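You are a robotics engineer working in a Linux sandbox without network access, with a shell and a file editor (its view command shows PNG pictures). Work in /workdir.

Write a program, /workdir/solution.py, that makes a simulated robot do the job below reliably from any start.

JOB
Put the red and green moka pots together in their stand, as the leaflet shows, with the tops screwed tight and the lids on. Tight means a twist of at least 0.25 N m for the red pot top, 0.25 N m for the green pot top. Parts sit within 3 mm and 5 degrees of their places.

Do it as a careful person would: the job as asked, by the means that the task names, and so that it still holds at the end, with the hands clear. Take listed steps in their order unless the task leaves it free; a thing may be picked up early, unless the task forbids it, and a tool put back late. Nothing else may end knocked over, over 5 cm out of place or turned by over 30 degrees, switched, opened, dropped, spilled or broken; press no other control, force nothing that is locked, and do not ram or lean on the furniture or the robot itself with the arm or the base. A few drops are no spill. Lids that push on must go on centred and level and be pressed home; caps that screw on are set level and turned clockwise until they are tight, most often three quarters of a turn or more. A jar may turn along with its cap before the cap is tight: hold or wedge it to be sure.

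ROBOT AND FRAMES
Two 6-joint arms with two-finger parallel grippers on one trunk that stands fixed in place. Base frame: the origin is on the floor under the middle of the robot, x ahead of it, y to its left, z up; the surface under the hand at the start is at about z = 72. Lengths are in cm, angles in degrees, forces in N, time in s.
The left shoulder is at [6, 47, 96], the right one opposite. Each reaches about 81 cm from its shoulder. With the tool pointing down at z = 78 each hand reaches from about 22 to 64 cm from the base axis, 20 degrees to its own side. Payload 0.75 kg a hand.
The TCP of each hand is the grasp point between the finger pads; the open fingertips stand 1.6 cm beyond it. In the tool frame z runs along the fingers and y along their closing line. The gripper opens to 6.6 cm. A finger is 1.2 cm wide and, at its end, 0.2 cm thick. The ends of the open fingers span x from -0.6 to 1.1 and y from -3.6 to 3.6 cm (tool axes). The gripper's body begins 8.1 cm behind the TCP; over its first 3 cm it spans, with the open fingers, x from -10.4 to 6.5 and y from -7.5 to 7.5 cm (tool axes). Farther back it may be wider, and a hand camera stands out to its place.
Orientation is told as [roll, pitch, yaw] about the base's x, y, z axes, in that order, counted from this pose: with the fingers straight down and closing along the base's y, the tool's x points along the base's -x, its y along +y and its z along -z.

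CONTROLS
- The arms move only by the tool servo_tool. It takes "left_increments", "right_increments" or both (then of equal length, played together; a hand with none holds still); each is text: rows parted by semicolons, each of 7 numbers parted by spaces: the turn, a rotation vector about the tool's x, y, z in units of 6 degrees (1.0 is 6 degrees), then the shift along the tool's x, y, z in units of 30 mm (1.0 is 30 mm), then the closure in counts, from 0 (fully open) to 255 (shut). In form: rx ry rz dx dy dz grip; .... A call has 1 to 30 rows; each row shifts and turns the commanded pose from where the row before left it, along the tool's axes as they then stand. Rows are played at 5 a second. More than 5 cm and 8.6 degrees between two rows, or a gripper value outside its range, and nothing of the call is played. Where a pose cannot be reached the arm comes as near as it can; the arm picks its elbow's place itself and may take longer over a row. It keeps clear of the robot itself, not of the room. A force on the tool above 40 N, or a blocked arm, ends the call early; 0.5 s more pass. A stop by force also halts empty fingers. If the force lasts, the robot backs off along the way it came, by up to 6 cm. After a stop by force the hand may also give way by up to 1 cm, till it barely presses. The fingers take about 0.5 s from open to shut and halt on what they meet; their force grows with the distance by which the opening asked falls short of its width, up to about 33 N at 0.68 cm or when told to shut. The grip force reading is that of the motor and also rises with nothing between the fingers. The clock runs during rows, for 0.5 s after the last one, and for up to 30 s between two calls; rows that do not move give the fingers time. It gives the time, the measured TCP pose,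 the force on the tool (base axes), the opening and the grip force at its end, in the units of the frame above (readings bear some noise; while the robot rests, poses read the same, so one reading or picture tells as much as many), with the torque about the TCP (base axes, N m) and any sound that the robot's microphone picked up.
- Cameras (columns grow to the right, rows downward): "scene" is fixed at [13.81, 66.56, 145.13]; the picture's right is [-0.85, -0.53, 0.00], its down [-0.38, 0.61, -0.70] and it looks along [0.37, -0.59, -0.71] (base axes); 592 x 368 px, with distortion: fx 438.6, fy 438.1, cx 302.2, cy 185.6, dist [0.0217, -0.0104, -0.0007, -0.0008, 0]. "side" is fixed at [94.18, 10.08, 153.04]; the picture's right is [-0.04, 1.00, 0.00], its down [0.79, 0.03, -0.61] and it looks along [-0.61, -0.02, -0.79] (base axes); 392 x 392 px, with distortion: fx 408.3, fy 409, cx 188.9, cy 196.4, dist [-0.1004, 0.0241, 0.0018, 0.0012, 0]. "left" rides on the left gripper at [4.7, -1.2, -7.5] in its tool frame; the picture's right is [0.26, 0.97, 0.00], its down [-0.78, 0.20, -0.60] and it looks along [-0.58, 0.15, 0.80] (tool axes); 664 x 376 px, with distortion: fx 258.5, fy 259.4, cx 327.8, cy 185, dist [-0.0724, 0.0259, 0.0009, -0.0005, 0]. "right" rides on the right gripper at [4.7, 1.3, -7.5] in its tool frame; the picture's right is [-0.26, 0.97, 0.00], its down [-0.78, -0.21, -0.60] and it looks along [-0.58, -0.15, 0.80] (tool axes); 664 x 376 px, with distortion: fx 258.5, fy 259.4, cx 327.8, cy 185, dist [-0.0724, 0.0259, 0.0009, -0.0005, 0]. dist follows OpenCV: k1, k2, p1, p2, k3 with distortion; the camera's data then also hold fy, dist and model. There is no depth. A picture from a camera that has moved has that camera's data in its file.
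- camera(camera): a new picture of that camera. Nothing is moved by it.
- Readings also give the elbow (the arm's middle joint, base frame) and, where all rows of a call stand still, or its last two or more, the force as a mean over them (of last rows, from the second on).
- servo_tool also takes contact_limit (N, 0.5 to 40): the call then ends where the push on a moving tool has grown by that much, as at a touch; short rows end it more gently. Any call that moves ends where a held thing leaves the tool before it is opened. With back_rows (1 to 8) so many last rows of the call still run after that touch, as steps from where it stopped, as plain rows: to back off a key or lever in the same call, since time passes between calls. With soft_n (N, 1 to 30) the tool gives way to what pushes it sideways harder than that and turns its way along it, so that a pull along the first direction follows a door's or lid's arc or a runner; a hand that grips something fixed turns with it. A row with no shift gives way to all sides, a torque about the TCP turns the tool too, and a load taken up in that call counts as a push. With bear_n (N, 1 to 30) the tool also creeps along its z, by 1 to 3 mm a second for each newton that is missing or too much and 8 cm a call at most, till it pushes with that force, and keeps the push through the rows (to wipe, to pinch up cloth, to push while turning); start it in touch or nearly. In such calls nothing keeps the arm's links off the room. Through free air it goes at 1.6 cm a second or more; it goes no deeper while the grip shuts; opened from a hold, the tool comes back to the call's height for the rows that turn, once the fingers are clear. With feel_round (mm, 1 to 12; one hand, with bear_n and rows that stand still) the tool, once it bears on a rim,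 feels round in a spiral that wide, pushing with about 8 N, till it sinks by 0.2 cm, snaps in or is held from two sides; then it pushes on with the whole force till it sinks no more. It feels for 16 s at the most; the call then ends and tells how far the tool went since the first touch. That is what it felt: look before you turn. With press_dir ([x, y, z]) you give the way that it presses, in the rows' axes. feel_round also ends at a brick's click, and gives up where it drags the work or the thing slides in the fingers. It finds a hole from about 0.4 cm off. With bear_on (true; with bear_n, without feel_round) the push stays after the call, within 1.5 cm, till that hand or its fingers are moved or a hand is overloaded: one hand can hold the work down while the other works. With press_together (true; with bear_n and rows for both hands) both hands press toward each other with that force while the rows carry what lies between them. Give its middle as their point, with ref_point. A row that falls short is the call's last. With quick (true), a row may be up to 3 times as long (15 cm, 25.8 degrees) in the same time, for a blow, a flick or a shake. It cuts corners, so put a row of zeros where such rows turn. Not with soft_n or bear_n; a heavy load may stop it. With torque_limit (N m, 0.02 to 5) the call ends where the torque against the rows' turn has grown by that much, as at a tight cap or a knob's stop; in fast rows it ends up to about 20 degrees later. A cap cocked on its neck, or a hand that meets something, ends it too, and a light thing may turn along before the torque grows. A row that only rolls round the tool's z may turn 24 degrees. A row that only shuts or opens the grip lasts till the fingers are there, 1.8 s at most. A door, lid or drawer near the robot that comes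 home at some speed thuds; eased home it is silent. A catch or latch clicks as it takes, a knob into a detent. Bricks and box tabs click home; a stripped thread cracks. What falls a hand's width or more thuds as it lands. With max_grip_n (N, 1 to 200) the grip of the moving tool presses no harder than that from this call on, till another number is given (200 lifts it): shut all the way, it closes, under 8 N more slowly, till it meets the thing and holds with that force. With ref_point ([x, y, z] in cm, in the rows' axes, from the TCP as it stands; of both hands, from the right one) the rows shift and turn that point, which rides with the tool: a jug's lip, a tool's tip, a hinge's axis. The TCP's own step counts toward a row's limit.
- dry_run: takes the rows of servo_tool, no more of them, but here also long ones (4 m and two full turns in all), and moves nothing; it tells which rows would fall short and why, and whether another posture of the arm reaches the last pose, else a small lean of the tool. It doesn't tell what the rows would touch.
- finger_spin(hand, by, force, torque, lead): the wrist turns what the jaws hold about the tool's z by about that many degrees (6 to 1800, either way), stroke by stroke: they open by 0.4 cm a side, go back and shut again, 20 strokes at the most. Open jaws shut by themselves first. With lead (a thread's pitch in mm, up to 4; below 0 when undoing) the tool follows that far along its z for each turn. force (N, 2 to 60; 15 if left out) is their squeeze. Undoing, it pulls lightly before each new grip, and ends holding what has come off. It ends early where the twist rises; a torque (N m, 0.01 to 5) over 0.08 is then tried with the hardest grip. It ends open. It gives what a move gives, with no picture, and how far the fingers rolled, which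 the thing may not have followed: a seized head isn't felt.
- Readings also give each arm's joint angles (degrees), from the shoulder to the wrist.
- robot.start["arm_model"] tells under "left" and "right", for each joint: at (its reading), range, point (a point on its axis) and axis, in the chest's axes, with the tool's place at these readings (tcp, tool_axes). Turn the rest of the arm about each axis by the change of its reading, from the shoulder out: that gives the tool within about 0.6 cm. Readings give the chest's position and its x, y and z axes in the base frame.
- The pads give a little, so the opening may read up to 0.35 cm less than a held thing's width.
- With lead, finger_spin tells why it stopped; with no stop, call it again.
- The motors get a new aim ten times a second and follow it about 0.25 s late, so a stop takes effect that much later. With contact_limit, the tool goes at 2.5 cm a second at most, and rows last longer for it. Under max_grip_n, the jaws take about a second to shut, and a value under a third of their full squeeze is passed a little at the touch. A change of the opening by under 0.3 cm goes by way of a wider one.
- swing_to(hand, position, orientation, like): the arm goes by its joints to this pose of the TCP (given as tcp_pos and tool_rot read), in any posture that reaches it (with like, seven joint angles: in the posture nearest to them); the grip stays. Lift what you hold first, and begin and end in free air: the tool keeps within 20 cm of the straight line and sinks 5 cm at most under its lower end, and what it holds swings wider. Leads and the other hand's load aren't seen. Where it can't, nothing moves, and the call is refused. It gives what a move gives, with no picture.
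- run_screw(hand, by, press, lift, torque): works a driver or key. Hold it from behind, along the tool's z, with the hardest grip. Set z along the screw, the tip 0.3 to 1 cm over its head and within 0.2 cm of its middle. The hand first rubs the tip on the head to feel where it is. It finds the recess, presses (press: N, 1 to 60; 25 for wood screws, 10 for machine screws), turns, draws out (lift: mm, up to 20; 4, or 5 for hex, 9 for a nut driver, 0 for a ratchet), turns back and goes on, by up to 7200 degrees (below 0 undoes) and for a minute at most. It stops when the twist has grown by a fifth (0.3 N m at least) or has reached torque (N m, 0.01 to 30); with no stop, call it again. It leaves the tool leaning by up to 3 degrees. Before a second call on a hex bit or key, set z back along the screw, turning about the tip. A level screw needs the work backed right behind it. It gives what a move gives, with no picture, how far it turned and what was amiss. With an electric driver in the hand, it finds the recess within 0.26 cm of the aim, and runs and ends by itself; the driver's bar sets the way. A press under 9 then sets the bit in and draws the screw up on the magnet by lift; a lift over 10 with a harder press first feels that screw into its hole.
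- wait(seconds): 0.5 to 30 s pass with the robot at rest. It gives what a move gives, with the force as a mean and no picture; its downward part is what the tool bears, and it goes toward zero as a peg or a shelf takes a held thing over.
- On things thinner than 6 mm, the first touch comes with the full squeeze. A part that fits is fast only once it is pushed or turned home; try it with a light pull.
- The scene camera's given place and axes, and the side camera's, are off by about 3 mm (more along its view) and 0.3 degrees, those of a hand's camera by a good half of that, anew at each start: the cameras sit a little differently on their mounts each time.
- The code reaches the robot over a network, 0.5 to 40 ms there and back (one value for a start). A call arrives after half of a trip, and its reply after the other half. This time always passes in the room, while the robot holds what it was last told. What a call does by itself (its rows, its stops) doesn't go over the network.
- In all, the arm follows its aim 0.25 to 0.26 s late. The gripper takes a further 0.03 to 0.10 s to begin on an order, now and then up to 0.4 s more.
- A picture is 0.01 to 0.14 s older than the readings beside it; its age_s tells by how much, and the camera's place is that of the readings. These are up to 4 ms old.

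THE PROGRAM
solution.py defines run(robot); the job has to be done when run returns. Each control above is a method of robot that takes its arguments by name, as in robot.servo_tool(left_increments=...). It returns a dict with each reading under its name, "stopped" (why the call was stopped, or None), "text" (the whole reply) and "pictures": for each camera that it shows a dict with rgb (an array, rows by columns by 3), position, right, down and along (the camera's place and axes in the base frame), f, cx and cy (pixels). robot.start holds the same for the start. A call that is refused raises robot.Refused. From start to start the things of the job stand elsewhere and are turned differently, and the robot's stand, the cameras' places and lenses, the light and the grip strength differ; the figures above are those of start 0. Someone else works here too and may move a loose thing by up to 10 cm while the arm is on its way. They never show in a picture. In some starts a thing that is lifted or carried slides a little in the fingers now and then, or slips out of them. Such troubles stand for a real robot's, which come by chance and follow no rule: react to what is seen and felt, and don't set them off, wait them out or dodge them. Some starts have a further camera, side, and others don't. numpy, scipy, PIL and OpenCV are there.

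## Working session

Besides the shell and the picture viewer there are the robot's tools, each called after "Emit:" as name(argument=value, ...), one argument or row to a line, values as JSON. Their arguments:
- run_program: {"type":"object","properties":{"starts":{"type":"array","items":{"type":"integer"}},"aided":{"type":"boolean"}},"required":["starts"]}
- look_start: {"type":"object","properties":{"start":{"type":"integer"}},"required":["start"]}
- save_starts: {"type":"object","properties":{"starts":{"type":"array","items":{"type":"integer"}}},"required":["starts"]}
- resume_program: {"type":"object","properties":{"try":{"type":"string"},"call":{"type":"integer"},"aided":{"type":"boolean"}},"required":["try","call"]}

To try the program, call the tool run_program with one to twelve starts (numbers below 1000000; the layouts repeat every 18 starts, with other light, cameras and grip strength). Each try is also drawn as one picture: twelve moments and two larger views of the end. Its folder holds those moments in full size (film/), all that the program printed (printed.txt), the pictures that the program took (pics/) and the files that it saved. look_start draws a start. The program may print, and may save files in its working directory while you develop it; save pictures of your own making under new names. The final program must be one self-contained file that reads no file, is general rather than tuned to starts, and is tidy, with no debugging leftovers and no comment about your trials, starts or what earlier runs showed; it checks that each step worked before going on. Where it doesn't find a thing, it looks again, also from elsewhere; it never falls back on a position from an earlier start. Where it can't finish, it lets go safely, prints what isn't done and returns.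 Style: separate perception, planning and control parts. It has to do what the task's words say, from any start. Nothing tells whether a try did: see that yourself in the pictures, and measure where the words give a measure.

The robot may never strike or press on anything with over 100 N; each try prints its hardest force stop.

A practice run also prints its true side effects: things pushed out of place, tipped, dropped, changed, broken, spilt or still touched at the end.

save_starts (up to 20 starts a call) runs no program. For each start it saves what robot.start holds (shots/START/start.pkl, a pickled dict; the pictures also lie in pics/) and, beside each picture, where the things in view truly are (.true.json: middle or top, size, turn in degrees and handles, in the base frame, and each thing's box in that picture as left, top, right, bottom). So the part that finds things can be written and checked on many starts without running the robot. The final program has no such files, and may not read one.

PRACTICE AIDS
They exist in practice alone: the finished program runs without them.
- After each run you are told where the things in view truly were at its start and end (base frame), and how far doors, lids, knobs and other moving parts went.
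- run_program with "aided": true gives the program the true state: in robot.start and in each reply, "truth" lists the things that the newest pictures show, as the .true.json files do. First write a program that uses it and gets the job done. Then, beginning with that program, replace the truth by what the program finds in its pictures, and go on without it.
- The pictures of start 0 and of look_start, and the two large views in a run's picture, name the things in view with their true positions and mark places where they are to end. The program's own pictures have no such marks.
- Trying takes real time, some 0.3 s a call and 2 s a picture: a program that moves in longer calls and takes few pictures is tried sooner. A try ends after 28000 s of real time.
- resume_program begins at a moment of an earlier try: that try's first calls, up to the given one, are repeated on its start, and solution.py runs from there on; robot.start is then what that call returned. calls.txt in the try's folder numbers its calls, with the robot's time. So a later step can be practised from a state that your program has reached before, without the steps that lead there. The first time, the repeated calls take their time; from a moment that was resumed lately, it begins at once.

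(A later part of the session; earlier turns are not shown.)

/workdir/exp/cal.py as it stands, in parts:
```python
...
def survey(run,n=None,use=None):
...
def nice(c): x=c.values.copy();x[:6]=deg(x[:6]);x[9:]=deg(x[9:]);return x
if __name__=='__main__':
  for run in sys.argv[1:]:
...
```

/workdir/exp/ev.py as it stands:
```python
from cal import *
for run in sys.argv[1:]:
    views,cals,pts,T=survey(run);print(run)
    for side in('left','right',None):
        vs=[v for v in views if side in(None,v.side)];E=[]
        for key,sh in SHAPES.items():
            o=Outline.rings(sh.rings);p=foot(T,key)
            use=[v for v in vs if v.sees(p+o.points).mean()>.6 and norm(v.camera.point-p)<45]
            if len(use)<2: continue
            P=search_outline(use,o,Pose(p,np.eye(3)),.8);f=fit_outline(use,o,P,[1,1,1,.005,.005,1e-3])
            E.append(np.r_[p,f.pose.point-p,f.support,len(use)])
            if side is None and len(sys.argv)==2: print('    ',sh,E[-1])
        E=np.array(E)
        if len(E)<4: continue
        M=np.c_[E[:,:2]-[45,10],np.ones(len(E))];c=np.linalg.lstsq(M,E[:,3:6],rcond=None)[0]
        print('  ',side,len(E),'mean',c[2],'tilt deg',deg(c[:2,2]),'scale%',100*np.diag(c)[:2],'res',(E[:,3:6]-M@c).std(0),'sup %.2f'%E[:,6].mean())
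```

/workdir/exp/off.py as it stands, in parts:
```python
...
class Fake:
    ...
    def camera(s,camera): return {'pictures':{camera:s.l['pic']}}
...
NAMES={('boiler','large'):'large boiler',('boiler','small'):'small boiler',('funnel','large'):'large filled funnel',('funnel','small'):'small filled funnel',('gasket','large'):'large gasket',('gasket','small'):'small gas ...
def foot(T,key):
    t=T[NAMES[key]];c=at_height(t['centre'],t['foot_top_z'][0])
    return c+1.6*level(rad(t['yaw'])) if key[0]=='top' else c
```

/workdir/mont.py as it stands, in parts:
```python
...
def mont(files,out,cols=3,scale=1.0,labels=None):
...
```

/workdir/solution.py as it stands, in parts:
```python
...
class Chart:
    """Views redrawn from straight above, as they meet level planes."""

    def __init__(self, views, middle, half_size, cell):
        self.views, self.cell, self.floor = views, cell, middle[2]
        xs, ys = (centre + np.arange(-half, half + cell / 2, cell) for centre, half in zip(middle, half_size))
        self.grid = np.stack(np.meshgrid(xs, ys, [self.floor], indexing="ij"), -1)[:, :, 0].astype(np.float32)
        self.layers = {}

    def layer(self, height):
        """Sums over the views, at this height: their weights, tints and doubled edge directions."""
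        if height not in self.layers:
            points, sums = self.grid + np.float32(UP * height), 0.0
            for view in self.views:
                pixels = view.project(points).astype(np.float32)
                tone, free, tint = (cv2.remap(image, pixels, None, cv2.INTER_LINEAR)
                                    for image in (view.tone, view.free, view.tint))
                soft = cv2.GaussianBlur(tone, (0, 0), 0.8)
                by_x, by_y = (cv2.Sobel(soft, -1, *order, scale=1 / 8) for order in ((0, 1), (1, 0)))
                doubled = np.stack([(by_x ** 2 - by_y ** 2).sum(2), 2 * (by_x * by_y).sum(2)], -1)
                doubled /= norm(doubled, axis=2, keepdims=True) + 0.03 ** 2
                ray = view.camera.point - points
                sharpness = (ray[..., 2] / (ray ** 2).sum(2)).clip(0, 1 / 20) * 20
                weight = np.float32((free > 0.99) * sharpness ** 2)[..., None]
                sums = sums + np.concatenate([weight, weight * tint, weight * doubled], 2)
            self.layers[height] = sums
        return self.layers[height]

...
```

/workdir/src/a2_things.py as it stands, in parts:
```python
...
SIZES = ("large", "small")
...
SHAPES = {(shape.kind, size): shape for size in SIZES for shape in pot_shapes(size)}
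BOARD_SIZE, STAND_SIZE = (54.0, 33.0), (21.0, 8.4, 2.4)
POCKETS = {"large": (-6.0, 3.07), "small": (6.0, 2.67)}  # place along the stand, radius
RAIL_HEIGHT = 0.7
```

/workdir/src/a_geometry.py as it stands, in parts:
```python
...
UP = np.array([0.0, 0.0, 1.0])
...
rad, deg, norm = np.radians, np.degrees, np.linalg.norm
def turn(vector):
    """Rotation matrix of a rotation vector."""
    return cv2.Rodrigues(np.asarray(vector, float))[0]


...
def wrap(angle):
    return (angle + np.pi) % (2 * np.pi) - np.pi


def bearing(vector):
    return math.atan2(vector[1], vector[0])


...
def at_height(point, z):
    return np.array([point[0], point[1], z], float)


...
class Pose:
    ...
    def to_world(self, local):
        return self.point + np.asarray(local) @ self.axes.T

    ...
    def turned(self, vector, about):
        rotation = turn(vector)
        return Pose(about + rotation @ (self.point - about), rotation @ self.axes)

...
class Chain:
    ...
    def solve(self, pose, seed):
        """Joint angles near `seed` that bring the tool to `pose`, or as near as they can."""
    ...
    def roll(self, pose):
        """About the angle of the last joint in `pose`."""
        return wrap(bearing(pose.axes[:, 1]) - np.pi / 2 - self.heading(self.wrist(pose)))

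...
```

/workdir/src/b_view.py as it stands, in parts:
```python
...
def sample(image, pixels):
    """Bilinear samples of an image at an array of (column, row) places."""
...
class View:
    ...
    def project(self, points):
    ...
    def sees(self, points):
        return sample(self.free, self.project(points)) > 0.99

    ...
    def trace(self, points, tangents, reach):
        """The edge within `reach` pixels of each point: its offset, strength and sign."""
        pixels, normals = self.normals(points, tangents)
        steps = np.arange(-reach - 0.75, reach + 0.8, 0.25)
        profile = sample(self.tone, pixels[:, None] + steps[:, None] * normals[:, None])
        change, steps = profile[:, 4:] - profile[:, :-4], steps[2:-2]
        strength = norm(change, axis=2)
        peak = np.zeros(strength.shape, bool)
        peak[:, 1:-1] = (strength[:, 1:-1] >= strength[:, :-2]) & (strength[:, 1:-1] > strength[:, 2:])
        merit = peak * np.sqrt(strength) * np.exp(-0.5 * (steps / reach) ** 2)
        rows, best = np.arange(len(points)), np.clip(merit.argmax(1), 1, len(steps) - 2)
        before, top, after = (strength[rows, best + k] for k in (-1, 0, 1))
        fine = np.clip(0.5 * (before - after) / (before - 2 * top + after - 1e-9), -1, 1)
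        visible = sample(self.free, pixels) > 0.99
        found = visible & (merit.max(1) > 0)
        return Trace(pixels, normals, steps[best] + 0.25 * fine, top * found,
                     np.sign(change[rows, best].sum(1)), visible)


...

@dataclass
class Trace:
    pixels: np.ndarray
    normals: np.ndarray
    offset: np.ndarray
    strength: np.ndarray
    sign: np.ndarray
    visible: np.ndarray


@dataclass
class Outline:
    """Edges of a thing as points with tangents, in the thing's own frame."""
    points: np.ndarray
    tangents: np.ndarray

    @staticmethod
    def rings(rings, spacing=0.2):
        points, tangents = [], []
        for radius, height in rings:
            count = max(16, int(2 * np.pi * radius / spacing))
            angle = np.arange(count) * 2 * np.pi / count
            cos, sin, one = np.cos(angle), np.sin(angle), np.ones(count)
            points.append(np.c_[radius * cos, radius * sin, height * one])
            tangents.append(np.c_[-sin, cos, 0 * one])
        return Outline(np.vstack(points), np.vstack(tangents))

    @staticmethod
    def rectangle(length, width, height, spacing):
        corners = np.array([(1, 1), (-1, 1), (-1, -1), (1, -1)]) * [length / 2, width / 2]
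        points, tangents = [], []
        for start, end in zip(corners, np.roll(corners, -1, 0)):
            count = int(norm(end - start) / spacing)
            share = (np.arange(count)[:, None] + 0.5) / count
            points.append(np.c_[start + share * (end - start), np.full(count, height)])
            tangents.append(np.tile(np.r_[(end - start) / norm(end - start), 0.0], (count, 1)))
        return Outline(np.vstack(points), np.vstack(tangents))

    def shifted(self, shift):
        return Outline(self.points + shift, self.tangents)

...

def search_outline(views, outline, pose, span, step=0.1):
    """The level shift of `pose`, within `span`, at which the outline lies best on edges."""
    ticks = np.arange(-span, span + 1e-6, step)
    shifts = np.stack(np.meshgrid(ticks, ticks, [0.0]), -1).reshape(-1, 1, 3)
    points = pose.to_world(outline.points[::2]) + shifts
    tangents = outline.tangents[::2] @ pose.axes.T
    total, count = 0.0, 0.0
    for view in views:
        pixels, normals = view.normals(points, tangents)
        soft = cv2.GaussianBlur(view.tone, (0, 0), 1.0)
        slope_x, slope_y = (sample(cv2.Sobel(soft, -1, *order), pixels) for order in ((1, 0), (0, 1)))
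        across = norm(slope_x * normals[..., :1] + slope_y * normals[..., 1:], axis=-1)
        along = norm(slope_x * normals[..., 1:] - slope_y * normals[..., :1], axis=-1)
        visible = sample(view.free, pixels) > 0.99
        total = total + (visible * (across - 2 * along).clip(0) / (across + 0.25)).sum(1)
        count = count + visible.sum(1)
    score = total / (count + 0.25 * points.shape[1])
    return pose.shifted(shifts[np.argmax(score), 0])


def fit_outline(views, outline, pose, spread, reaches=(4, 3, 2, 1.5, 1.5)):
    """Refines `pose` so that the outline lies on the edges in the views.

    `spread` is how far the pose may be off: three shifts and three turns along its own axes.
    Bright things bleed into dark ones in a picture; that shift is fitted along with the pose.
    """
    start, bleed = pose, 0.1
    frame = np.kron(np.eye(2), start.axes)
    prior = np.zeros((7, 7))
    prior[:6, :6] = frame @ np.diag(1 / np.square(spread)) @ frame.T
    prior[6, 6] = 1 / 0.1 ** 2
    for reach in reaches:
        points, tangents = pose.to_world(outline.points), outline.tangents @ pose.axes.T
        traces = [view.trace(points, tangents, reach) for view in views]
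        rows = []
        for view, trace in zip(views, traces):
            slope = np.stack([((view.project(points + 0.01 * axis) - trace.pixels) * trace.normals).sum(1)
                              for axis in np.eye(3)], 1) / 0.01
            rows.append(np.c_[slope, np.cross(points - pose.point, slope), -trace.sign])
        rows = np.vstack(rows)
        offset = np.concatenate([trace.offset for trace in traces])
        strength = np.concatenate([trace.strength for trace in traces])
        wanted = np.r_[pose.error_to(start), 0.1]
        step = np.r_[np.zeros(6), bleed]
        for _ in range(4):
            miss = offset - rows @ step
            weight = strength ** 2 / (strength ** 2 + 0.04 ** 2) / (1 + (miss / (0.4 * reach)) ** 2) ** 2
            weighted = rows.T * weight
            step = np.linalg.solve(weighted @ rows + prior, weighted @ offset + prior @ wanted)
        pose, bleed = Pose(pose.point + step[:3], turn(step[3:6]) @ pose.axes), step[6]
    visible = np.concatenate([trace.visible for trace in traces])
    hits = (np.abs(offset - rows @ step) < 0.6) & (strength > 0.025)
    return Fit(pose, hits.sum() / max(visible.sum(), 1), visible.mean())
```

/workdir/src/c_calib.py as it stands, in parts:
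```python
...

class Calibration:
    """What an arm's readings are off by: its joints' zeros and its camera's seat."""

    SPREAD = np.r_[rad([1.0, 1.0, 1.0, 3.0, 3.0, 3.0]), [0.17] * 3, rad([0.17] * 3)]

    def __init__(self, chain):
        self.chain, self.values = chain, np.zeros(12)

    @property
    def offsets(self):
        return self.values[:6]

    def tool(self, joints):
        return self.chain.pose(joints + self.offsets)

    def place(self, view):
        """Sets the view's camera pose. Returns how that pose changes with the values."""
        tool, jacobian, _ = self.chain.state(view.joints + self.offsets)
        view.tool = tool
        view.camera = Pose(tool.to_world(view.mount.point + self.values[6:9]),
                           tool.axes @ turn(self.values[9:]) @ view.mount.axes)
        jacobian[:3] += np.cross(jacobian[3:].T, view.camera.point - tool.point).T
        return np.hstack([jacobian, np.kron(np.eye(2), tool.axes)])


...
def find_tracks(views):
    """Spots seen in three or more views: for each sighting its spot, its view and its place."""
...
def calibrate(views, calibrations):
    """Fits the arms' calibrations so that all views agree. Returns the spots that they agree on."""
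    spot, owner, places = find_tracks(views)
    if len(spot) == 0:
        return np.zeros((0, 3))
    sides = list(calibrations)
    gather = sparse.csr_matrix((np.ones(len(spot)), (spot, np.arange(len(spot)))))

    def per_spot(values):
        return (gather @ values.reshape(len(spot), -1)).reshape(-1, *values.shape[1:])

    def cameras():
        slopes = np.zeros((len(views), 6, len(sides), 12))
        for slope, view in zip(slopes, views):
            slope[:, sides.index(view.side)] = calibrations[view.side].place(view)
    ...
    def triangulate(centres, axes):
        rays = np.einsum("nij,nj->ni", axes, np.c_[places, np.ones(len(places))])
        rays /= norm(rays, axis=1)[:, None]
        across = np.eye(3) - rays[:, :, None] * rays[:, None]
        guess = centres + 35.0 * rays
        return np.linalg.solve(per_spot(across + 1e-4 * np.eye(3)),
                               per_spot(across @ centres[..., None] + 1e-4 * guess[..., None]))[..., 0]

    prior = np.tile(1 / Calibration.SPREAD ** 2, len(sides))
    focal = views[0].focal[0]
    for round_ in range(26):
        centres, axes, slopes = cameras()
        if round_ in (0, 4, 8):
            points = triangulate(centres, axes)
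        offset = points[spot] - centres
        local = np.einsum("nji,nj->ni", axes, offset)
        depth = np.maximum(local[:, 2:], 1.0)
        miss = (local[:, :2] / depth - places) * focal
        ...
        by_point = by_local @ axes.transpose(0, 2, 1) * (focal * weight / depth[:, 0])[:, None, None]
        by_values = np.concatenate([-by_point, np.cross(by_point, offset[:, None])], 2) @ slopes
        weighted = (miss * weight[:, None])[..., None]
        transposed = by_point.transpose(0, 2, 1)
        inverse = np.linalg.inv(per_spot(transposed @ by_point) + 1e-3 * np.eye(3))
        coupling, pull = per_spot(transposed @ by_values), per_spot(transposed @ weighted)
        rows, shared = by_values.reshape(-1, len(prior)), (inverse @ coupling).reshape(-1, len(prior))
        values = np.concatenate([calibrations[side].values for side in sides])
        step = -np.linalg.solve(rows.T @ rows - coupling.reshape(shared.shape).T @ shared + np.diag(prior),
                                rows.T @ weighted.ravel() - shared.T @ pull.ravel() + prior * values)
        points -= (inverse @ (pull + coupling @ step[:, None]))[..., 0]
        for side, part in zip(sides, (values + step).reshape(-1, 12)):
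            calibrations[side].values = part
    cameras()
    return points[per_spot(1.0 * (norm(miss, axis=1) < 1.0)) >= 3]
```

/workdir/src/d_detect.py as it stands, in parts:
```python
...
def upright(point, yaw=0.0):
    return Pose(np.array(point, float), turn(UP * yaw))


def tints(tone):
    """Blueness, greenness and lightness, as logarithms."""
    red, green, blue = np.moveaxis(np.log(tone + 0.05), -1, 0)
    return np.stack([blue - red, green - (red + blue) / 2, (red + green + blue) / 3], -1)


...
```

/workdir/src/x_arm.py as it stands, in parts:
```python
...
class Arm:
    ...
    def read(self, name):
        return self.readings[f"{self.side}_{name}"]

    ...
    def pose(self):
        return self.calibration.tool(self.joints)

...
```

View /workdir/v/m.png

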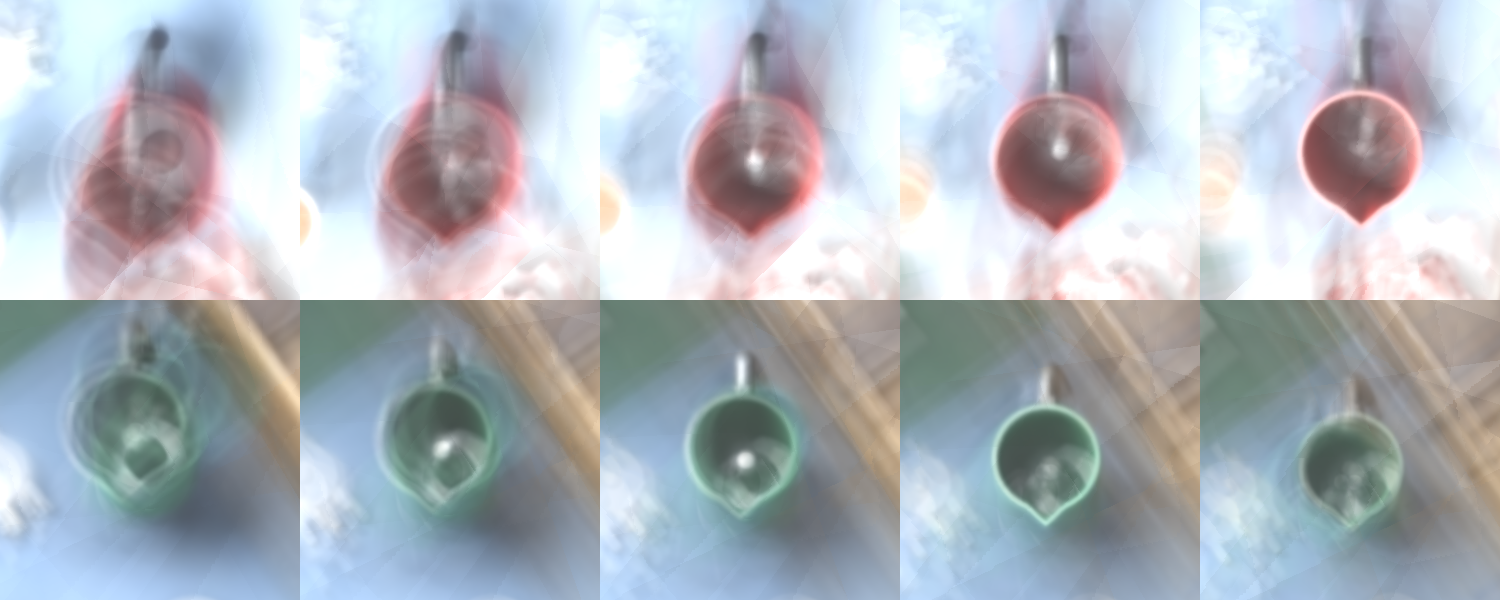

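```bash
cd /workdir; export OMP_NUM_THREADS=1 OPENBLAS_NUM_THREADS=1; cat > /tmp/t.py <<'E'
import sys;sys.path.insert(0,'/workdir/exp')
from cal import *
import glob
def balance(view,board):
    g=np.stack(np.meshgrid(np.arange(-26,26.1,.5),np.arange(-16,16.1,.5),[0]),-1).reshape(-1,3);p=board.to_world(g)
    t=tints(view.tone);ok=view.sees(p)
    if ok.sum()<100: view.tint=t*0;return None
    s=sample(t,view.project(p[ok]));s=s[s[:,0]>=np.median(s[:,0])];ref=np.median(s,0);view.tint=t-ref;return ref
P={'boiler':[(0,1.3,0)],'funnel':[(0,1.3,0)],'gasket':[(-.5,-.2,0),(0,1,-.8)],'plate':[(.8,1.5,-1.05)],'top':[(.8,2,0),(-.2,0,0)],'lid':[(1.2,2.3,-1.7)]}
S={};refs=[]
for r in sorted(glob.glob('/workdir/runs/01[89]_start*')):
    views,cals,pts,T=survey(r.split('/')[-1]);b=T['moka parts board'];B=upright(at_height(b['centre'],73.2),rad(b['yaw']))
    rf=[balance(v,B) for v in views];views=[v for v,x in zip(views,rf) if x is not None];refs+=[x for x in rf if x is not None]
    def col(pts):
        w=np.array([v.sees(pts)*((v.camera.point-pts)[:,2]/((v.camera.point-pts)**2).sum(1))**2 for v in views]);c=np.array([sample(v.tint,v.project(pts)) for v in views])
        return (w[...,None]*c).sum((0,1))/w.sum()
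    for key,sh in SHAPES.items():
        p=foot(T,key);o=Outline.rings(sh.rings);use=[v for v in views if v.sees(p+o.points).mean()>.6]
        if not use: print('unseen',r,sh);continue
        Pp=search_outline(use,o,upright(p),1);p=fit_outline(use,o,Pp,[1,1,.5,.005,.005,1e-3]).pose.point
        for i,(a,b_,h) in enumerate(P[key[0]]):
            rr=np.linspace(a,b_,4)+(sh.radius if a<0 else 0)
            S.setdefault((key,i),[]).append(col(p+Outline.rings([(x,sh.height+h) for x in rr]).points))
    t=T['pot stand'];S.setdefault('stand',[]).append(col(upright(at_height(t['centre'],75.6),rad(t['yaw'])).to_world(np.random.uniform(-1,1,(300,3))*[9.5,3.3,0])))
print('board',np.mean(refs,0),np.std(refs,0),np.min(refs,0))
for k,v in S.items(): v=np.array(v);print(k,v.mean(0),'sd',v.std(0),'min',v.min(0),'max',v.max(0))
E
python3 /tmp/t.py
```

```text
board [ 0.21  0.   -0.31] [0.05 0.01 0.16] [ 0.12 -0.01 -0.99]
(('boiler', 'large'), 0) [-0.2   0.01 -0.34] sd [0.02 0.01 0.14] min [-0.23 -0.   -0.64] max [-0.14  0.03 -0.06]
(('funnel', 'large'), 0) [-0.77 -0.03 -0.16] sd [0.06 0.01 0.13] min [-0.88 -0.06 -0.6 ] max [-0.66 -0.   -0.02]
(('gasket', 'large'), 0) [-0.21 -0.    0.3 ] sd [0.04 0.01 0.09] min [-0.29 -0.01  0.17] max [-0.14  0.02  0.54]
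(('gasket', 'large'), 1) [-0.02  0.    0.07] sd [0.01 0.   0.08] min [-0.06 -0.01 -0.16] max [0.01 0.01 0.21]
(('plate', 'large'), 0) [-0.19 -0.    0.27] sd [0.05 0.01 0.08] min [-0.27 -0.02  0.12] max [-0.09  0.02  0.43]
(('top', 'large'), 0) [-0.47 -0.11 -0.63] sd [0.06 0.03 0.11] min [-0.61 -0.16 -0.83] max [-0.33 -0.06 -0.45]
(('top', 'large'), 1) [-0.45 -0.11  0.  ] sd [0.14 0.06 0.06] min [-0.71 -0.23 -0.11] max [-0.27 -0.04  0.08]
(('lid', 'large'), 0) [-0.75 -0.21 -0.11] sd [0.1  0.04 0.07] min [-0.93 -0.28 -0.22] max [-0.58 -0.16  0.02]
(('boiler', 'small'), 0) [-0.21  0.01 -0.34] sd [0.02 0.01 0.18] min [-0.24  0.   -0.55] max [-0.17  0.03  0.14]
(('funnel', 'small'), 0) [-0.73 -0.03 -0.13] sd [0.08 0.02 0.11] min [-0.84 -0.05 -0.37] max [-0.59  0.    0.12]
(('gasket', 'small'), 0) [-0.21 -0.    0.29] sd [0.03 0.01 0.09] min [-0.28 -0.01  0.18] max [-0.17  0.02  0.48]
(('gasket', 'small'), 1) [-0.02  0.    0.03] sd [0.02 0.01 0.14] min [-0.07 -0.01 -0.49] max [0.05 0.01 0.26]
(('plate', 'small'), 0) [-0.2   0.    0.24] sd [0.05 0.01 0.11] min [-0.29 -0.01  0.07] max [-0.12  0.02  0.52]
(('top', 'small'), 0) [-0.18  0.09 -0.61] sd [0.03 0.02 0.13] min [-0.22  0.07 -0.83] max [-0.12  0.13 -0.25]
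(('top', 'small'), 1) [-0.12  0.13 -0.02] sd [0.02 0.03 0.05] min [-0.16  0.07 -0.12] max [-0.07  0.18  0.09]
(('lid', 'small'), 0) [-0.09  0.21 -0.1 ] sd [0.02 0.02 0.07] min [-0.11  0.18 -0.25] max [-0.05  0.24  0.03]
stand [-0.51 -0.02 -0.05] sd [0.08 0.01 0.05] min [-0.61 -0.03 -0.11] max [-0.37 -0.    0.05]
```

```bash
cd /workdir; export OMP_NUM_THREADS=1 OPENBLAS_NUM_THREADS=1; python3 - <<'E'
p='/workdir/src/b_view.py';s=open(p).read()
s=s.replace('''        return Trace(pixels, normals, steps[best] + 0.25 * fine, top * found,
                     np.sign(change[rows, best].sum(1)), visible)''','''        slope = np.stack([((self.project(points + 0.01 * axis) - pixels) * normals).sum(1) / 0.01
                          for axis in np.eye(3)], 1)
        return Trace(steps[best] + 0.25 * fine, slope, top * found, np.sign(change[rows, best].sum(1)), visible)''')
s=s.replace('''        """The edge within `reach` pixels of each point: its offset, strength and sign."""''','''        """Looks for the edge within `reach` pixels of each point on a curve."""''')
old=s[s.index('@dataclass\nclass Trace:'):s.index('@dataclass\nclass Outline:')]
s=s.replace(old,'''@dataclass
class Trace:
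    offset: np.ndarray    # pixels from each point to its edge
    slope: np.ndarray     # pixels that the point moves that way for a cm along x, y and z
    strength: np.ndarray
    sign: np.ndarray      # 1 where the picture gets brighter that way
    visible: np.ndarray


def edge_weights(strength, miss, reach):
    return strength ** 2 / (strength ** 2 + 0.04 ** 2) / (1 + (miss / (0.4 * reach)) ** 2) ** 2


''')
old=s[s.index('        rows = []\n        for view, trace in zip'):s.index('        offset = np.concatenate([trace.offset')]
s=s.replace(old,'''        rows = np.vstack([np.c_[trace.slope, np.cross(points - pose.point, trace.slope), -trace.sign]
                          for trace in traces])
''')
old=s[s.index('            miss = offset - rows @ step\n'):s.index('            step = np.linalg.solve(weighted')]
s=s.replace(old,'''            weighted = rows.T * edge_weights(strength, offset - rows @ step, reach)
''')
old=s[s.index('    @staticmethod\n    def rectangle'):s.index('    def shifted(self, shift):\n        return Outline')]
s=s.replace(old,'''    @staticmethod
    def lines(lines, height, spacing=0.2):
        points, tangents = [], []
        for start, end in np.array(lines, float):
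            count = max(1, int(norm(end - start) / spacing))
            share = (np.arange(count)[:, None] + 0.5) / count
            points.append(np.c_[start + share * (end - start), np.full(count, height)])
            tangents.append(np.tile(np.r_[(end - start) / norm(end - start), 0.0], (count, 1)))
        return Outline(np.vstack(points), np.vstack(tangents))

    @staticmethod
    def rectangle(length, width, height, spacing):
        corners = np.array([(1, 1), (-1, 1), (-1, -1), (1, -1)]) * [length / 2, width / 2]
        return Outline.lines(list(zip(corners, np.roll(corners, -1, 0))), height, spacing)

''')
old=s[s.index('def search_outline'):s.index('def fit_outline')]
s=s.replace(old,'''def edge_scores(views, points, tangents):
    """How well each row of points, with their tangents, lies on edges in the views."""
    total, count = 0.0, 0.0
    for view in views:
        pixels, normals = view.normals(points, tangents)
        soft = cv2.GaussianBlur(view.tone, (0, 0), 1.0)
        slope_x, slope_y = (sample(cv2.Sobel(soft, -1, *order), pixels) for order in ((1, 0), (0, 1)))
        across = norm(slope_x * normals[..., :1] + slope_y * normals[..., 1:], axis=-1)
        along = norm(slope_x * normals[..., 1:] - slope_y * normals[..., :1], axis=-1)
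        visible = sample(view.free, pixels) > 0.99
        total = total + (visible * (across - 2 * along).clip(0) / (across + 0.25)).sum(1)
        count = count + visible.sum(1)
    return total / (count + 0.25 * points.shape[1])


def search_outline(views, outline, pose, span, step=0.1):
    """The level shift of `pose`, within `span`, at which the outline lies best on edges."""
    ticks = np.arange(-span, span + 1e-6, step)
    shifts = np.stack(np.meshgrid(ticks, ticks, [0.0]), -1).reshape(-1, 1, 3)
    scores = edge_scores(views, pose.to_world(outline.points[::2]) + shifts, outline.tangents[::2] @ pose.axes.T)
    return pose.shifted(shifts[np.argmax(scores), 0])


''')
open(p,'w').write(s)

p='/workdir/src/c_calib.py';s=open(p).read()
s=s.replace('''    """Fits the arms' calibrations so that all views agree. Returns the spots that they agree on."""
    spot, owner, places = find_tracks(views)
    if len(spot) == 0:
        return np.zeros((0, 3))
    sides = list(calibrations)
''','''    """Fits the arms' calibrations so that the views agree on the spots that they share.

    Returns how firmly that fixes the calibrations' values, as an information matrix.
    """
    sides = list(calibrations)
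    prior = np.tile(1 / Calibration.SPREAD ** 2, len(sides))
    spot, owner, places = find_tracks(views)
    if len(spot) == 0:
        return np.diag(prior)
''')
s=s.replace('''    prior = np.tile(1 / Calibration.SPREAD ** 2, len(sides))
    focal''','''    focal''')
s=s.replace('''        step = -np.linalg.solve(rows.T @ rows - coupling.reshape(shared.shape).T @ shared + np.diag(prior),
                                rows.T @ weighted.ravel() - shared.T @ pull.ravel() + prior * values)
''','''        information = rows.T @ rows - coupling.reshape(shared.shape).T @ shared + np.diag(prior)
        step = -np.linalg.solve(information, rows.T @ weighted.ravel() - shared.T @ pull.ravel() + prior * values)
''')
s=s.replace('''    return points[per_spot(1.0 * (norm(miss, axis=1) < 1.0)) >= 3]
''','''    return information


def refine(views, calibrations, information, things):
    """Fits the calibrations and the things' places together, to the things' edges in the views.

    The things stay upright and keep their heights over one another.
    """
    sides, count = list(calibrations), len(information)
    prior = np.diag(np.r_[np.zeros(count), 1.0, 100.0, np.tile([1.0, 1.0, 100.0], len(things))])
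    prior[:count, :count] = information
    total = np.zeros(len(prior))  # the change so far: values, height, bleed, each thing's x, y and yaw
    for reach in (4, 2.5, 1.5, 1.5):
        blocks, traces = [], []
        for view in views:
            by_values, first = calibrations[view.side].place(view), 12 * sides.index(view.side)
            for i, thing in enumerate(things):
                points = thing.pose.to_world(thing.outline.points)
                if view.sees(points).mean() < 0.3:
                    continue
                trace = view.trace(points, thing.outline.tangents @ thing.pose.axes.T, reach)
                block, slope = np.zeros((len(points), len(prior))), trace.slope
                block[:, first:first + 12] = -np.c_[slope, np.cross(points - view.camera.point, slope)] @ by_values
                block[:, count:count + 2] = np.c_[slope[:, 2], -trace.sign]
                block[:, count + 2 + 3 * i:][:, :3] = np.c_[slope[:, :2], np.cross(points - thing.pose.point, slope)[:, 2]]
                blocks.append(block)
                traces.append(trace)
        rows, strength = np.vstack(blocks), np.concatenate([trace.strength for trace in traces])
        offset = np.concatenate([trace.offset for trace in traces]) - rows[:, count + 1] * total[count + 1]
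        step = np.zeros(len(prior))
        for _ in range(3):
            weighted = rows.T * edge_weights(strength, offset - rows @ step, reach) * EDGE_WEIGHT
            step = np.linalg.solve(weighted @ rows + prior, weighted @ offset - prior @ total)
        total += step
        for side, change in zip(sides, step[:count].reshape(-1, 12)):
            calibrations[side].values += change
        for thing, (x, y, yaw) in zip(things, step[count + 2:].reshape(-1, 3)):
            thing.pose = thing.pose.turned(UP * yaw, thing.pose.point).shifted([x, y, step[count]])
    for view in views:
        calibrations[view.side].place(view)
''')
s=s.replace('''class Calibration:''','''EDGE_WEIGHT = 0.5  # of a point on an edge, whose errors are shared with its neighbours


class Calibration:''')
open(p,'w').write(s)

p='/workdir/src/a2_things.py';s=open(p).read()
s=s.replace("RAIL_HEIGHT = 0.7\n","""RAIL_HEIGHT = 0.7       # the filter plates lie on rails
HANDLE_LENGTH = 3.2     # beyond a top's rim
""")
open(p,'w').write(s)
E
cat > src/d_detect.py <<'E'
# ======================================================================================
# Perception: finding the things
# ======================================================================================

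BOARD_HEIGHT = 73.2  # about; it is measured
BOARD_OUTLINE = Outline.rectangle(*BOARD_SIZE, 0.0, 1.0)
STAND_OUTLINE = sum((Outline.rings([(radius, STAND_SIZE[2])]).shifted([along, 0, 0])
                     for along, radius in POCKETS.values()), Outline.rectangle(*STAND_SIZE, 0.3))

# Blueness, greenness and lightness, counted from the board's.
BOARD_TINT, WOOD, COFFEE = (0.0, 0.0, 0.0), (-0.5, -0.02, -0.05), (-0.75, -0.03, -0.15)
WHITE, DARK_METAL = (-0.2, 0.0, 0.27), (-0.2, 0.01, -0.3)
PAINT = {"large": (-0.75, -0.21, -0.1), "small": (-0.09, 0.21, -0.1)}
SHADED_PAINT = {"large": (-0.47, -0.11, -0.6), "small": (-0.18, 0.09, -0.6)}


def patches(shape):
    """What a part looks like from above: inner radius, outer radius, height and tint of its patches."""
    return {"boiler": [(0.0, 1.3, shape.height, DARK_METAL)],
            "funnel": [(0.0, 1.3, shape.rings[0][1], COFFEE)],
            "gasket": [(shape.radius - 0.5, shape.radius - 0.2, 0.8, WHITE), (0.0, 0.9, 0.55, BOARD_TINT)],
            "plate": [(0.7, 1.3, 0.15, WHITE)],
            "top": [(0.8, 2.0, shape.height, SHADED_PAINT[shape.size])],
            "lid": [(1.2, 2.2, 0.8, PAINT[shape.size])]}[shape.kind]


@dataclass(eq=False)
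class Thing:
    outline: Outline
    pose: Pose          # of its foot; a top's x axis points along its handle
    shape: Shape = None

    @property
    def yaw(self):
        return bearing(self.pose.axes[:, 0])


def upright(point, yaw=0.0):
    return Pose(np.array(point, float), turn(UP * yaw))


def tints(tone):
    red, green, blue = np.moveaxis(np.log(tone + 0.05), -1, 0)
    return np.stack([blue - red, green - (red + blue) / 2, (red + green + blue) / 3], -1)


def likeness(tint, wanted):
    """From 1 for the wanted tint down to 0 for a very different one."""
    spread = np.array([0.07, 0.04, 0.35]) + [0.2, 0.25, 0.0] * np.abs(wanted)
    return 1 / (1 + (((tint - wanted) / spread) ** 2).sum(-1) / 4)


def balanced(views, board):
    """The views that show enough of the board, with their tints counted from the board's."""
    ticks = (np.arange(1 - size / 2, size / 2 - 0.9, 0.5) for size in BOARD_SIZE)
    points = board.to_world(np.stack(np.meshgrid(*ticks, [0.0]), -1).reshape(-1, 3))
    kept = []
    for view in views:
        tint = tints(view.tone)
        seen = sample(tint, view.project(points))[view.sees(points)]
        if len(seen) > 150:
            view.tint = np.float32(tint - np.median(seen[seen[:, 0] >= np.median(seen[:, 0])], axis=0))
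            kept.append(view)
    return kept


class Chart:
    """Views redrawn from straight above, as they meet level planes."""

    def __init__(self, views, middle, half_size, cell):
        self.views, self.cell, self.layers = views, cell, {}
        xs, ys = (centre + np.arange(-half, half + cell / 2, cell) for centre, half in zip(middle, half_size))
        self.grid = np.stack(np.meshgrid(xs, ys, [middle[2]], indexing="ij"), -1)[:, :, 0]

    def layer(self, height):
        """Sums over the views, at this height: their weights, tints and doubled edge directions."""
        height = round(height, 2)
        if height not in self.layers:
            coarse = cv2.resize(self.grid, None, fx=1 / 3, fy=1 / 3) + UP * height
            sums = np.zeros(self.grid.shape[:2] + (6,), np.float32)
            for view in self.views:
                ray = view.camera.point - coarse
                sharpness = (20 * ray[..., 2:] / (ray ** 2).sum(2, keepdims=True)).clip(0, 1)
                both = cv2.resize(np.float32(np.dstack([view.project(coarse), sharpness])), sums.shape[1::-1])
                tone, free, tint = (cv2.remap(image, both[..., :2], None, cv2.INTER_LINEAR)
                                    for image in (view.tone, view.free, view.tint))
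                soft = cv2.GaussianBlur(tone, (0, 0), 0.8)
                by_x, by_y = (cv2.Sobel(soft, -1, *order, scale=1 / 8) for order in ((0, 1), (1, 0)))
                doubled = np.dstack([(by_x ** 2 - by_y ** 2).sum(2), 2 * (by_x * by_y).sum(2)])
                doubled /= norm(doubled, axis=2, keepdims=True) + 0.025 ** 2
                weight = ((free > 0.99) * both[..., 2] ** 2)[..., None]
                sums += weight * np.dstack([np.ones_like(free), tint, doubled])
            self.layers[height] = sums
        return self.layers[height]

    def offsets(self, reach):
        ticks = np.arange(-math.ceil(reach / self.cell), math.ceil(reach / self.cell) + 1) * self.cell
        return np.meshgrid(ticks, ticks, indexing="ij")

    @staticmethod
    def gather(image, kernel):
        return cv2.filter2D(np.float32(image), -1, np.float32(kernel), borderType=cv2.BORDER_CONSTANT)

    def tint(self, height):
        sums = self.layer(height)
        return sums[..., 1:4] / (sums[..., :1] + 1e-4)

    def patch_tint(self, inner, outer, height):
        distance = np.hypot(*self.offsets(outer))
        kernel = (distance >= inner) & (distance <= outer)
        sums = self.gather(self.layer(height)[..., :4], kernel / kernel.sum())
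        return sums[..., 1:] / (sums[..., :1] + 1e-3)

    def ring_score(self, radius, height):
        """For each place: how much of a ring around it lies on edges, from -1 to 1."""
        x, y = self.offsets(radius + 3 * self.cell)
        kernel, angle = np.exp(-((np.hypot(x, y) - radius) / self.cell) ** 2), 2 * np.arctan2(y, x)
        kernel, sums = kernel / kernel.sum(), self.layer(height)
        edges = self.gather(sums[..., 4], kernel * np.cos(angle)) + self.gather(sums[..., 5], kernel * np.sin(angle))
        return edges / (self.gather(sums[..., 0], kernel) + 0.1)

    def part_score(self, shape, lift):
        """For each place: how much it looks as if this part stood there, `lift` over the board."""
        score = sum(radius * self.ring_score(radius, height + lift) for radius, height in shape.rings)
        score = score.clip(0) / sum(radius for radius, _ in shape.rings)
        for inner, outer, height, tint in patches(shape):
            score = score * likeness(self.patch_tint(inner, outer, height + lift), tint)
        return score

    def best_box(self, merit, size, yaws):
        """The box in which the merit stands out most from the merit just around it, and by how much."""
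        x, y = self.offsets(norm(size) / 2 + 3)
        scores = []
        for yaw in yaws:
            beyond = np.maximum(np.abs(x * math.cos(yaw) + y * math.sin(yaw)) - size[0] / 2,
                                np.abs(y * math.cos(yaw) - x * math.sin(yaw)) - size[1] / 2)
            inside, around = beyond < 0, (beyond > 0) & (beyond < 2)
            scores.append(self.gather(merit, inside / inside.sum() - around / around.sum()))
        which, row, column = np.unravel_index(np.argmax(scores), (len(yaws),) + merit.shape)
        return upright(self.grid[row, column], yaws[which]), np.max(scores)


def glimpse_board(views):
    """Where the blue board lies, roughly, or None. Its x axis points to the robot's left."""
    for view in views:
        view.tint = np.float32(tints(view.tone))
    chart = Chart(views, (45.0, 0.0, BOARD_HEIGHT), (35, 65), 0.5)
    pose, contrast = chart.best_box(chart.tint(0.0)[..., 0].clip(0, 0.3), BOARD_SIZE, rad(np.arange(60, 121, 2)))
    return pose if contrast > 0.02 else None


def find_board(views):
    pose = glimpse_board(views)
    if pose is None:
        return None
    fit = fit_outline(views, BOARD_OUTLINE, pose, [1, 1, 0.3, 1e-4, 1e-4, 0.03], reaches=(10, 6, 4, 3, 2))
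    return Thing(BOARD_OUTLINE, fit.pose)


def find_stand(views, board):
    """The stand, with its x axis pointing from the large pocket to the small one, or None."""
    chart = Chart(balanced(views, board), board.point, (24, 34), 0.25)
    tint = chart.tint(STAND_SIZE[2])
    pose, _ = chart.best_box(likeness(tint, WOOD) * (1 - likeness(tint, BOARD_TINT)), STAND_SIZE[:2],
                             rad(np.arange(0, 180, 3)))
    fits = [fit_outline(chart.views, STAND_OUTLINE, pose.turned(UP * flip, pose.point),
                        [1, 1, 0.2, 1e-4, 1e-4, 0.05], reaches=(8, 5, 3, 2, 1.5)) for flip in (0, np.pi)]
    best = max(fits, key=lambda fit: fit.support)
    return Thing(STAND_OUTLINE, best.pose) if best.support > 0.4 else None


def handle_yaw(views, shape, foot):
    """The bearing of a top's handle, from the edges of its bar and of the spout opposite."""
    rim = shape.radius
    outline = Outline.lines([[(rim + 0.3, y), (rim + 2.0, y)] for y in (-0.38, 0.38)], shape.height - 1.0, 0.1)
    outline += Outline.lines([[(-rim - 0.5, 0), (-rim + 0.1, y)] for y in (-0.85, 0.85)], shape.height, 0.1)
    yaws = rad(np.arange(0, 360, 1.5))
    axes = np.array([turn(UP * yaw).T for yaw in yaws])
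    scores = edge_scores(views, foot + outline.points @ axes, outline.tangents @ axes)
    return yaws[ndimage.gaussian_filter1d(scores, 1.5, mode="wrap").argmax()]


def find_parts(views, board, shapes, taken=(), lifts=(0.0,)):
    """Those of the parts that show in the views, away from the things that are `taken`."""
    chart = Chart(balanced(views, board), board.point, (22, 33), 0.1)
    candidates = []
    for shape in shapes:
        for lift in {*lifts, RAIL_HEIGHT * (shape.kind == "plate")}:
            score = chart.part_score(shape, lift)
            peaks = (score == ndimage.maximum_filter(score, 15)) & (score > 0.15)
            candidates += [(value, shape, foot + UP * lift) for value, foot in zip(score[peaks], chart.grid[peaks])]
    found = {}
    for value, shape, foot in sorted(candidates, key=lambda candidate: -candidate[0]):
        others = [*taken, *found.values()]
        if shape in found or any(norm((foot - other.pose.point)[:2]) < other.shape.radius for other in others):
            continue
        outline = Outline.rings(shape.rings)
        fit = fit_outline(chart.views, outline, upright(foot), [0.3, 0.3, 0.02, 1e-4, 1e-4, 1e-4], (3, 2, 1.5))
        DEBUG.append((shape, value, foot, fit.support, candidates))
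        if fit.support > 0.45:
            yaw = handle_yaw(chart.views, shape, fit.pose.point) if shape.kind == "top" else 0.0
            found[shape] = Thing(outline, upright(fit.pose.point, yaw), shape)
    return found


E
echo "DEBUG=[]" >> exp/dbg.py
python3 - <<'E'
p='/workdir/exp/cal.py';s=open(p).read()
s=s[:s.index("if __name__")]
open(p,'w').write(s)
E
rm runs/*/cal.pkl
cat > exp/det.py <<'E'
from cal import *
import off
for run in sys.argv[1:]:
    views,cals,info,T=survey(run);t=time.time();off.DEBUG.clear()
    B=find_board(views);S=find_stand(views,B.pose);t1=time.time()
    B.pose.point[2]=S.pose.point[2]
    F=find_parts(views,B.pose,list(SHAPES.values()));t2=time.time()
    off_=np.median([F[sh].pose.point-foot(T,k) for k,sh in SHAPES.items() if sh in F],0)
    print(run,'%.0f+%.0fs'%(t1-t,t2-t1),'board',B.pose.point-at_height(T['moka parts board']['centre'],73.2)-off_,'stand',S.pose.point-at_height(T['pot stand']['centre'],73.2)-off_,'%.1f'%deg(wrap(S.yaw-rad(T['pot stand']['yaw']))),len(F))
    sc={};sec={}
    for k,sh in SHAPES.items():
        p=foot(T,k)+off_;c=[x for x in off.DEBUG[0][4] if x[1]==sh]
        sc[k]=max([x[0] for x in c if norm(x[2]-p)<.5]+[0]);sec[k]=max([x[0] for x in c if norm(x[2]-p)>=.5]+[0])
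        if sh not in F or norm(F[sh].pose.point-p)>.35: print('   BAD',sh,sh in F and F[sh].pose.point-p)
    print('   score',np.array(list(sc.values())),'\n   second',np.array(list(sec.values())),'minsup %.2f'%min(x[3] for x in off.DEBUG),'handle',[round(deg(wrap(F[SHAPES['top',z]].yaw-rad(T[NAMES['top',z]]['yaw']+180)))) for z in SIZES if SHAPES['top',z] in F])
E
python3 exp/det.py 019_start{9,10,11} > /tmp/a.txt 2>&1 & python3 exp/det.py 019_start{13,14,16} > /tmp/b.txt 2>&1; wait; cat /tmp/a.txt /tmp/b.txt
```

```text
019_start9 3+30s board [-0.03 -0.09  0.  ] stand [-0.02 -0.05  0.  ] 0.9 10
   BAD large boiler False
   BAD large top [-0.3   0.24 -0.02]
   BAD small boiler False
   BAD small funnel [ 0.39 -0.    0.06]
   BAD small lid [ 0.28 -0.32 -0.  ]
   score [0.68 0.8  0.69 0.6  0.   0.79 0.51 0.7  0.63 0.73 0.55 0.56] 
   second [0.34 0.42 0.47 0.51 0.6  0.2  0.42 0.48 0.62 0.59 0.26 0.28] minsup 0.17 handle [-1, 0]
019_start10 3+30s board [ 0.05  0.03 -0.02] stand [ 0.06 -0.03 -0.02] 0.6 11
   BAD small boiler False
   score [0.62 0.82 0.87 0.63 0.8  0.66 0.71 0.87 0.7  0.54 0.64 0.63] 
   second [0.4  0.46 0.4  0.53 0.   0.19 0.45 0.52 0.6  0.47 0.27 0.33] minsup 0.39 handle [2, 0]
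019_start11 3+34s board [-1.68  0.25 -0.02] stand [-0.   -0.03 -0.02] -0.2 12
   score [0.73 0.79 0.8  0.6  0.73 0.74 0.74 0.85 0.83 0.52 0.77 0.64] 
   second [0.46 0.45 0.59 0.52 0.   0.19 0.54 0.49 0.61 0.49 0.34 0.31] minsup 0.54 handle [0, 3]
019_start13 3+26s board [-4.02 -0.11 -0.02] stand [-0.08  0.06 -0.02] 1.1 12
   BAD large top [-0.36  0.12  0.  ]
   score [0.56 0.78 0.71 0.63 0.6  0.68 0.72 0.81 0.72 0.57 0.75 0.66] 
   second [0.39 0.44 0.47 0.49 0.   0.18 0.39 0.5  0.51 0.47 0.29 0.27] minsup 0.50 handle [1, -2]
019_start14 3+29s board [-0.04  0.05 -0.01] stand [-0.13 -0.06 -0.01] -0.6 12
   score [0.69 0.72 0.82 0.64 0.71 0.66 0.71 0.69 0.68 0.57 0.65 0.67] 
   second [0.45 0.29 0.4  0.53 0.   0.   0.47 0.52 0.54 0.44 0.26 0.29] minsup 0.57 handle [0, -4]
019_start16 3+35s board [-0.02  0.12 -0.01] stand [-0.03  0.02 -0.01] 0.4 12
   score [0.74 0.79 0.72 0.57 0.77 0.72 0.73 0.78 0.7  0.53 0.7  0.65] 
   second [0.44 0.47 0.48 0.44 0.18 0.18 0.52 0.47 0.54 0.45 0.31 0.28] minsup 0.63 handle [-2, -1]
```

```bash
cd /workdir; export OMP_NUM_THREADS=1 OPENBLAS_NUM_THREADS=1; python3 - <<'E'
p='/workdir/src/d_detect.py';s=open(p).read()
old=s[s.index('    def layer(self, height):'):s.index('    def offsets(self')]
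s=s.replace(old,'''    def layer(self, height):
        """Sums over the views, at this height: their weights, tints and doubled edge directions."""
        height = round(height, 2)
        if height not in self.layers:
            coarse = cv2.resize(self.grid, None, fx=0.25, fy=0.25) + UP * height
            shares = [self.share(view, coarse) for view in self.views]
            self.layers[height] = np.dstack([sum(planes) for planes in zip(*shares)])
        return self.layers[height]

    def share(self, view, coarse):
        ray, size = view.camera.point - coarse, self.grid.shape[1::-1]
        sharpness = cv2.resize(np.float32(20 * ray[..., 2] / (ray ** 2).sum(2)).clip(0, 1), size)
        pixels = cv2.resize(np.float32(view.project(coarse)), size)
        tone, free, tint = (cv2.remap(image, pixels, None, cv2.INTER_LINEAR)
                            for image in (view.tone, view.free, view.tint))
        weight, soft = (free > 0.99) * sharpness ** 2, cv2.GaussianBlur(tone, (5, 5), 0.8)
        by_x, by_y = (cv2.Sobel(soft, -1, *order, scale=1 / 8) for order in ((0, 1), (1, 0)))
        cos, sin = (cv2.transform(part, np.ones((1, 3))) for part in (by_x ** 2 - by_y ** 2, 2 * by_x * by_y))
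        gain = weight / (cv2.magnitude(cos, sin) + 0.025 ** 2)
        return [weight, *(weight * plane for plane in cv2.split(tint)), gain * cos, gain * sin]

''')
open(p,'w').write(s)
E
python3 exp/ev.py 019_start9; python3 - <<'E'
import sys;sys.path.insert(0,'/workdir/exp')
from cal import *
ims=[]
for r in('019_start13','019_start11','019_start9'):
    views,cals,info,T=survey(r)
    for v in views: v.tint=np.float32(tints(v.tone))
    t=time.time();c=Chart(views,(45.,0,73.2),(35,65),.5);b=c.tint(0)[...,0];print(time.time()-t)
    ims.append(cv2.cvtColor((b/.4*255).clip(0,255).astype(np.uint8),cv2.COLOR_GRAY2BGR))
mont(ims,'/workdir/v/m.png',3,1.8)
E
```

```text
019_start9
   left 10 mean [0.05 0.7  0.03] tilt deg [-0.25 -0.31] scale% [0.2  0.14] res [0.03 0.03 0.05] sup 0.80
   right 9 mean [ 0.07  0.55 -0.06] tilt deg [0.39 0.09] scale% [ 0.04 -0.1 ] res [0.04 0.05 0.07] sup 0.80
     large boiler [35.1  25.   73.2  -0.23  0.66 -0.22  0.42  8.  ]
     large funnel [57.9  12.2  73.2   0.09  0.83 -0.01  0.8   8.  ]
     large gasket [34.    7.5  73.2   0.12  0.53 -0.29  0.7   7.  ]
     large plate [56.5  26.   73.9  -0.08  0.83 -0.16  0.82 10.  ]
     large top [58.58 37.2  73.2  -0.16  0.95 -0.21  0.84  3.  ]
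     large lid [45.3  32.   73.2  -0.24  0.68 -0.1   0.86  7.  ]
     small boiler [31.8  -2.2  73.2   0.25  0.38 -0.03  0.56  7.  ]
     small funnel [ 54.8  -11.6   73.2    0.46   0.69  -0.     0.89   9.  ]
     small gasket [34.   16.5  73.2  -0.05  0.52 -0.21  0.65  8.  ]
     small plate [56.5  -2.   73.9   0.3   0.74 -0.06  0.89 12.  ]
     small top [45.   -9.   73.2   0.4   0.57 -0.07  0.72 11.  ]
     small lid [ 32.1  -10.6   73.2    0.38   0.36  -0.2    0.79   7.  ]
   None 12 mean [ 0.1   0.64 -0.13] tilt deg [ 0.27 -0.17] scale% [0.44 0.44] res [0.04 0.04 0.07] sup 0.74
0.1388397216796875
0.18215250968933105
0.1416914463043213
```

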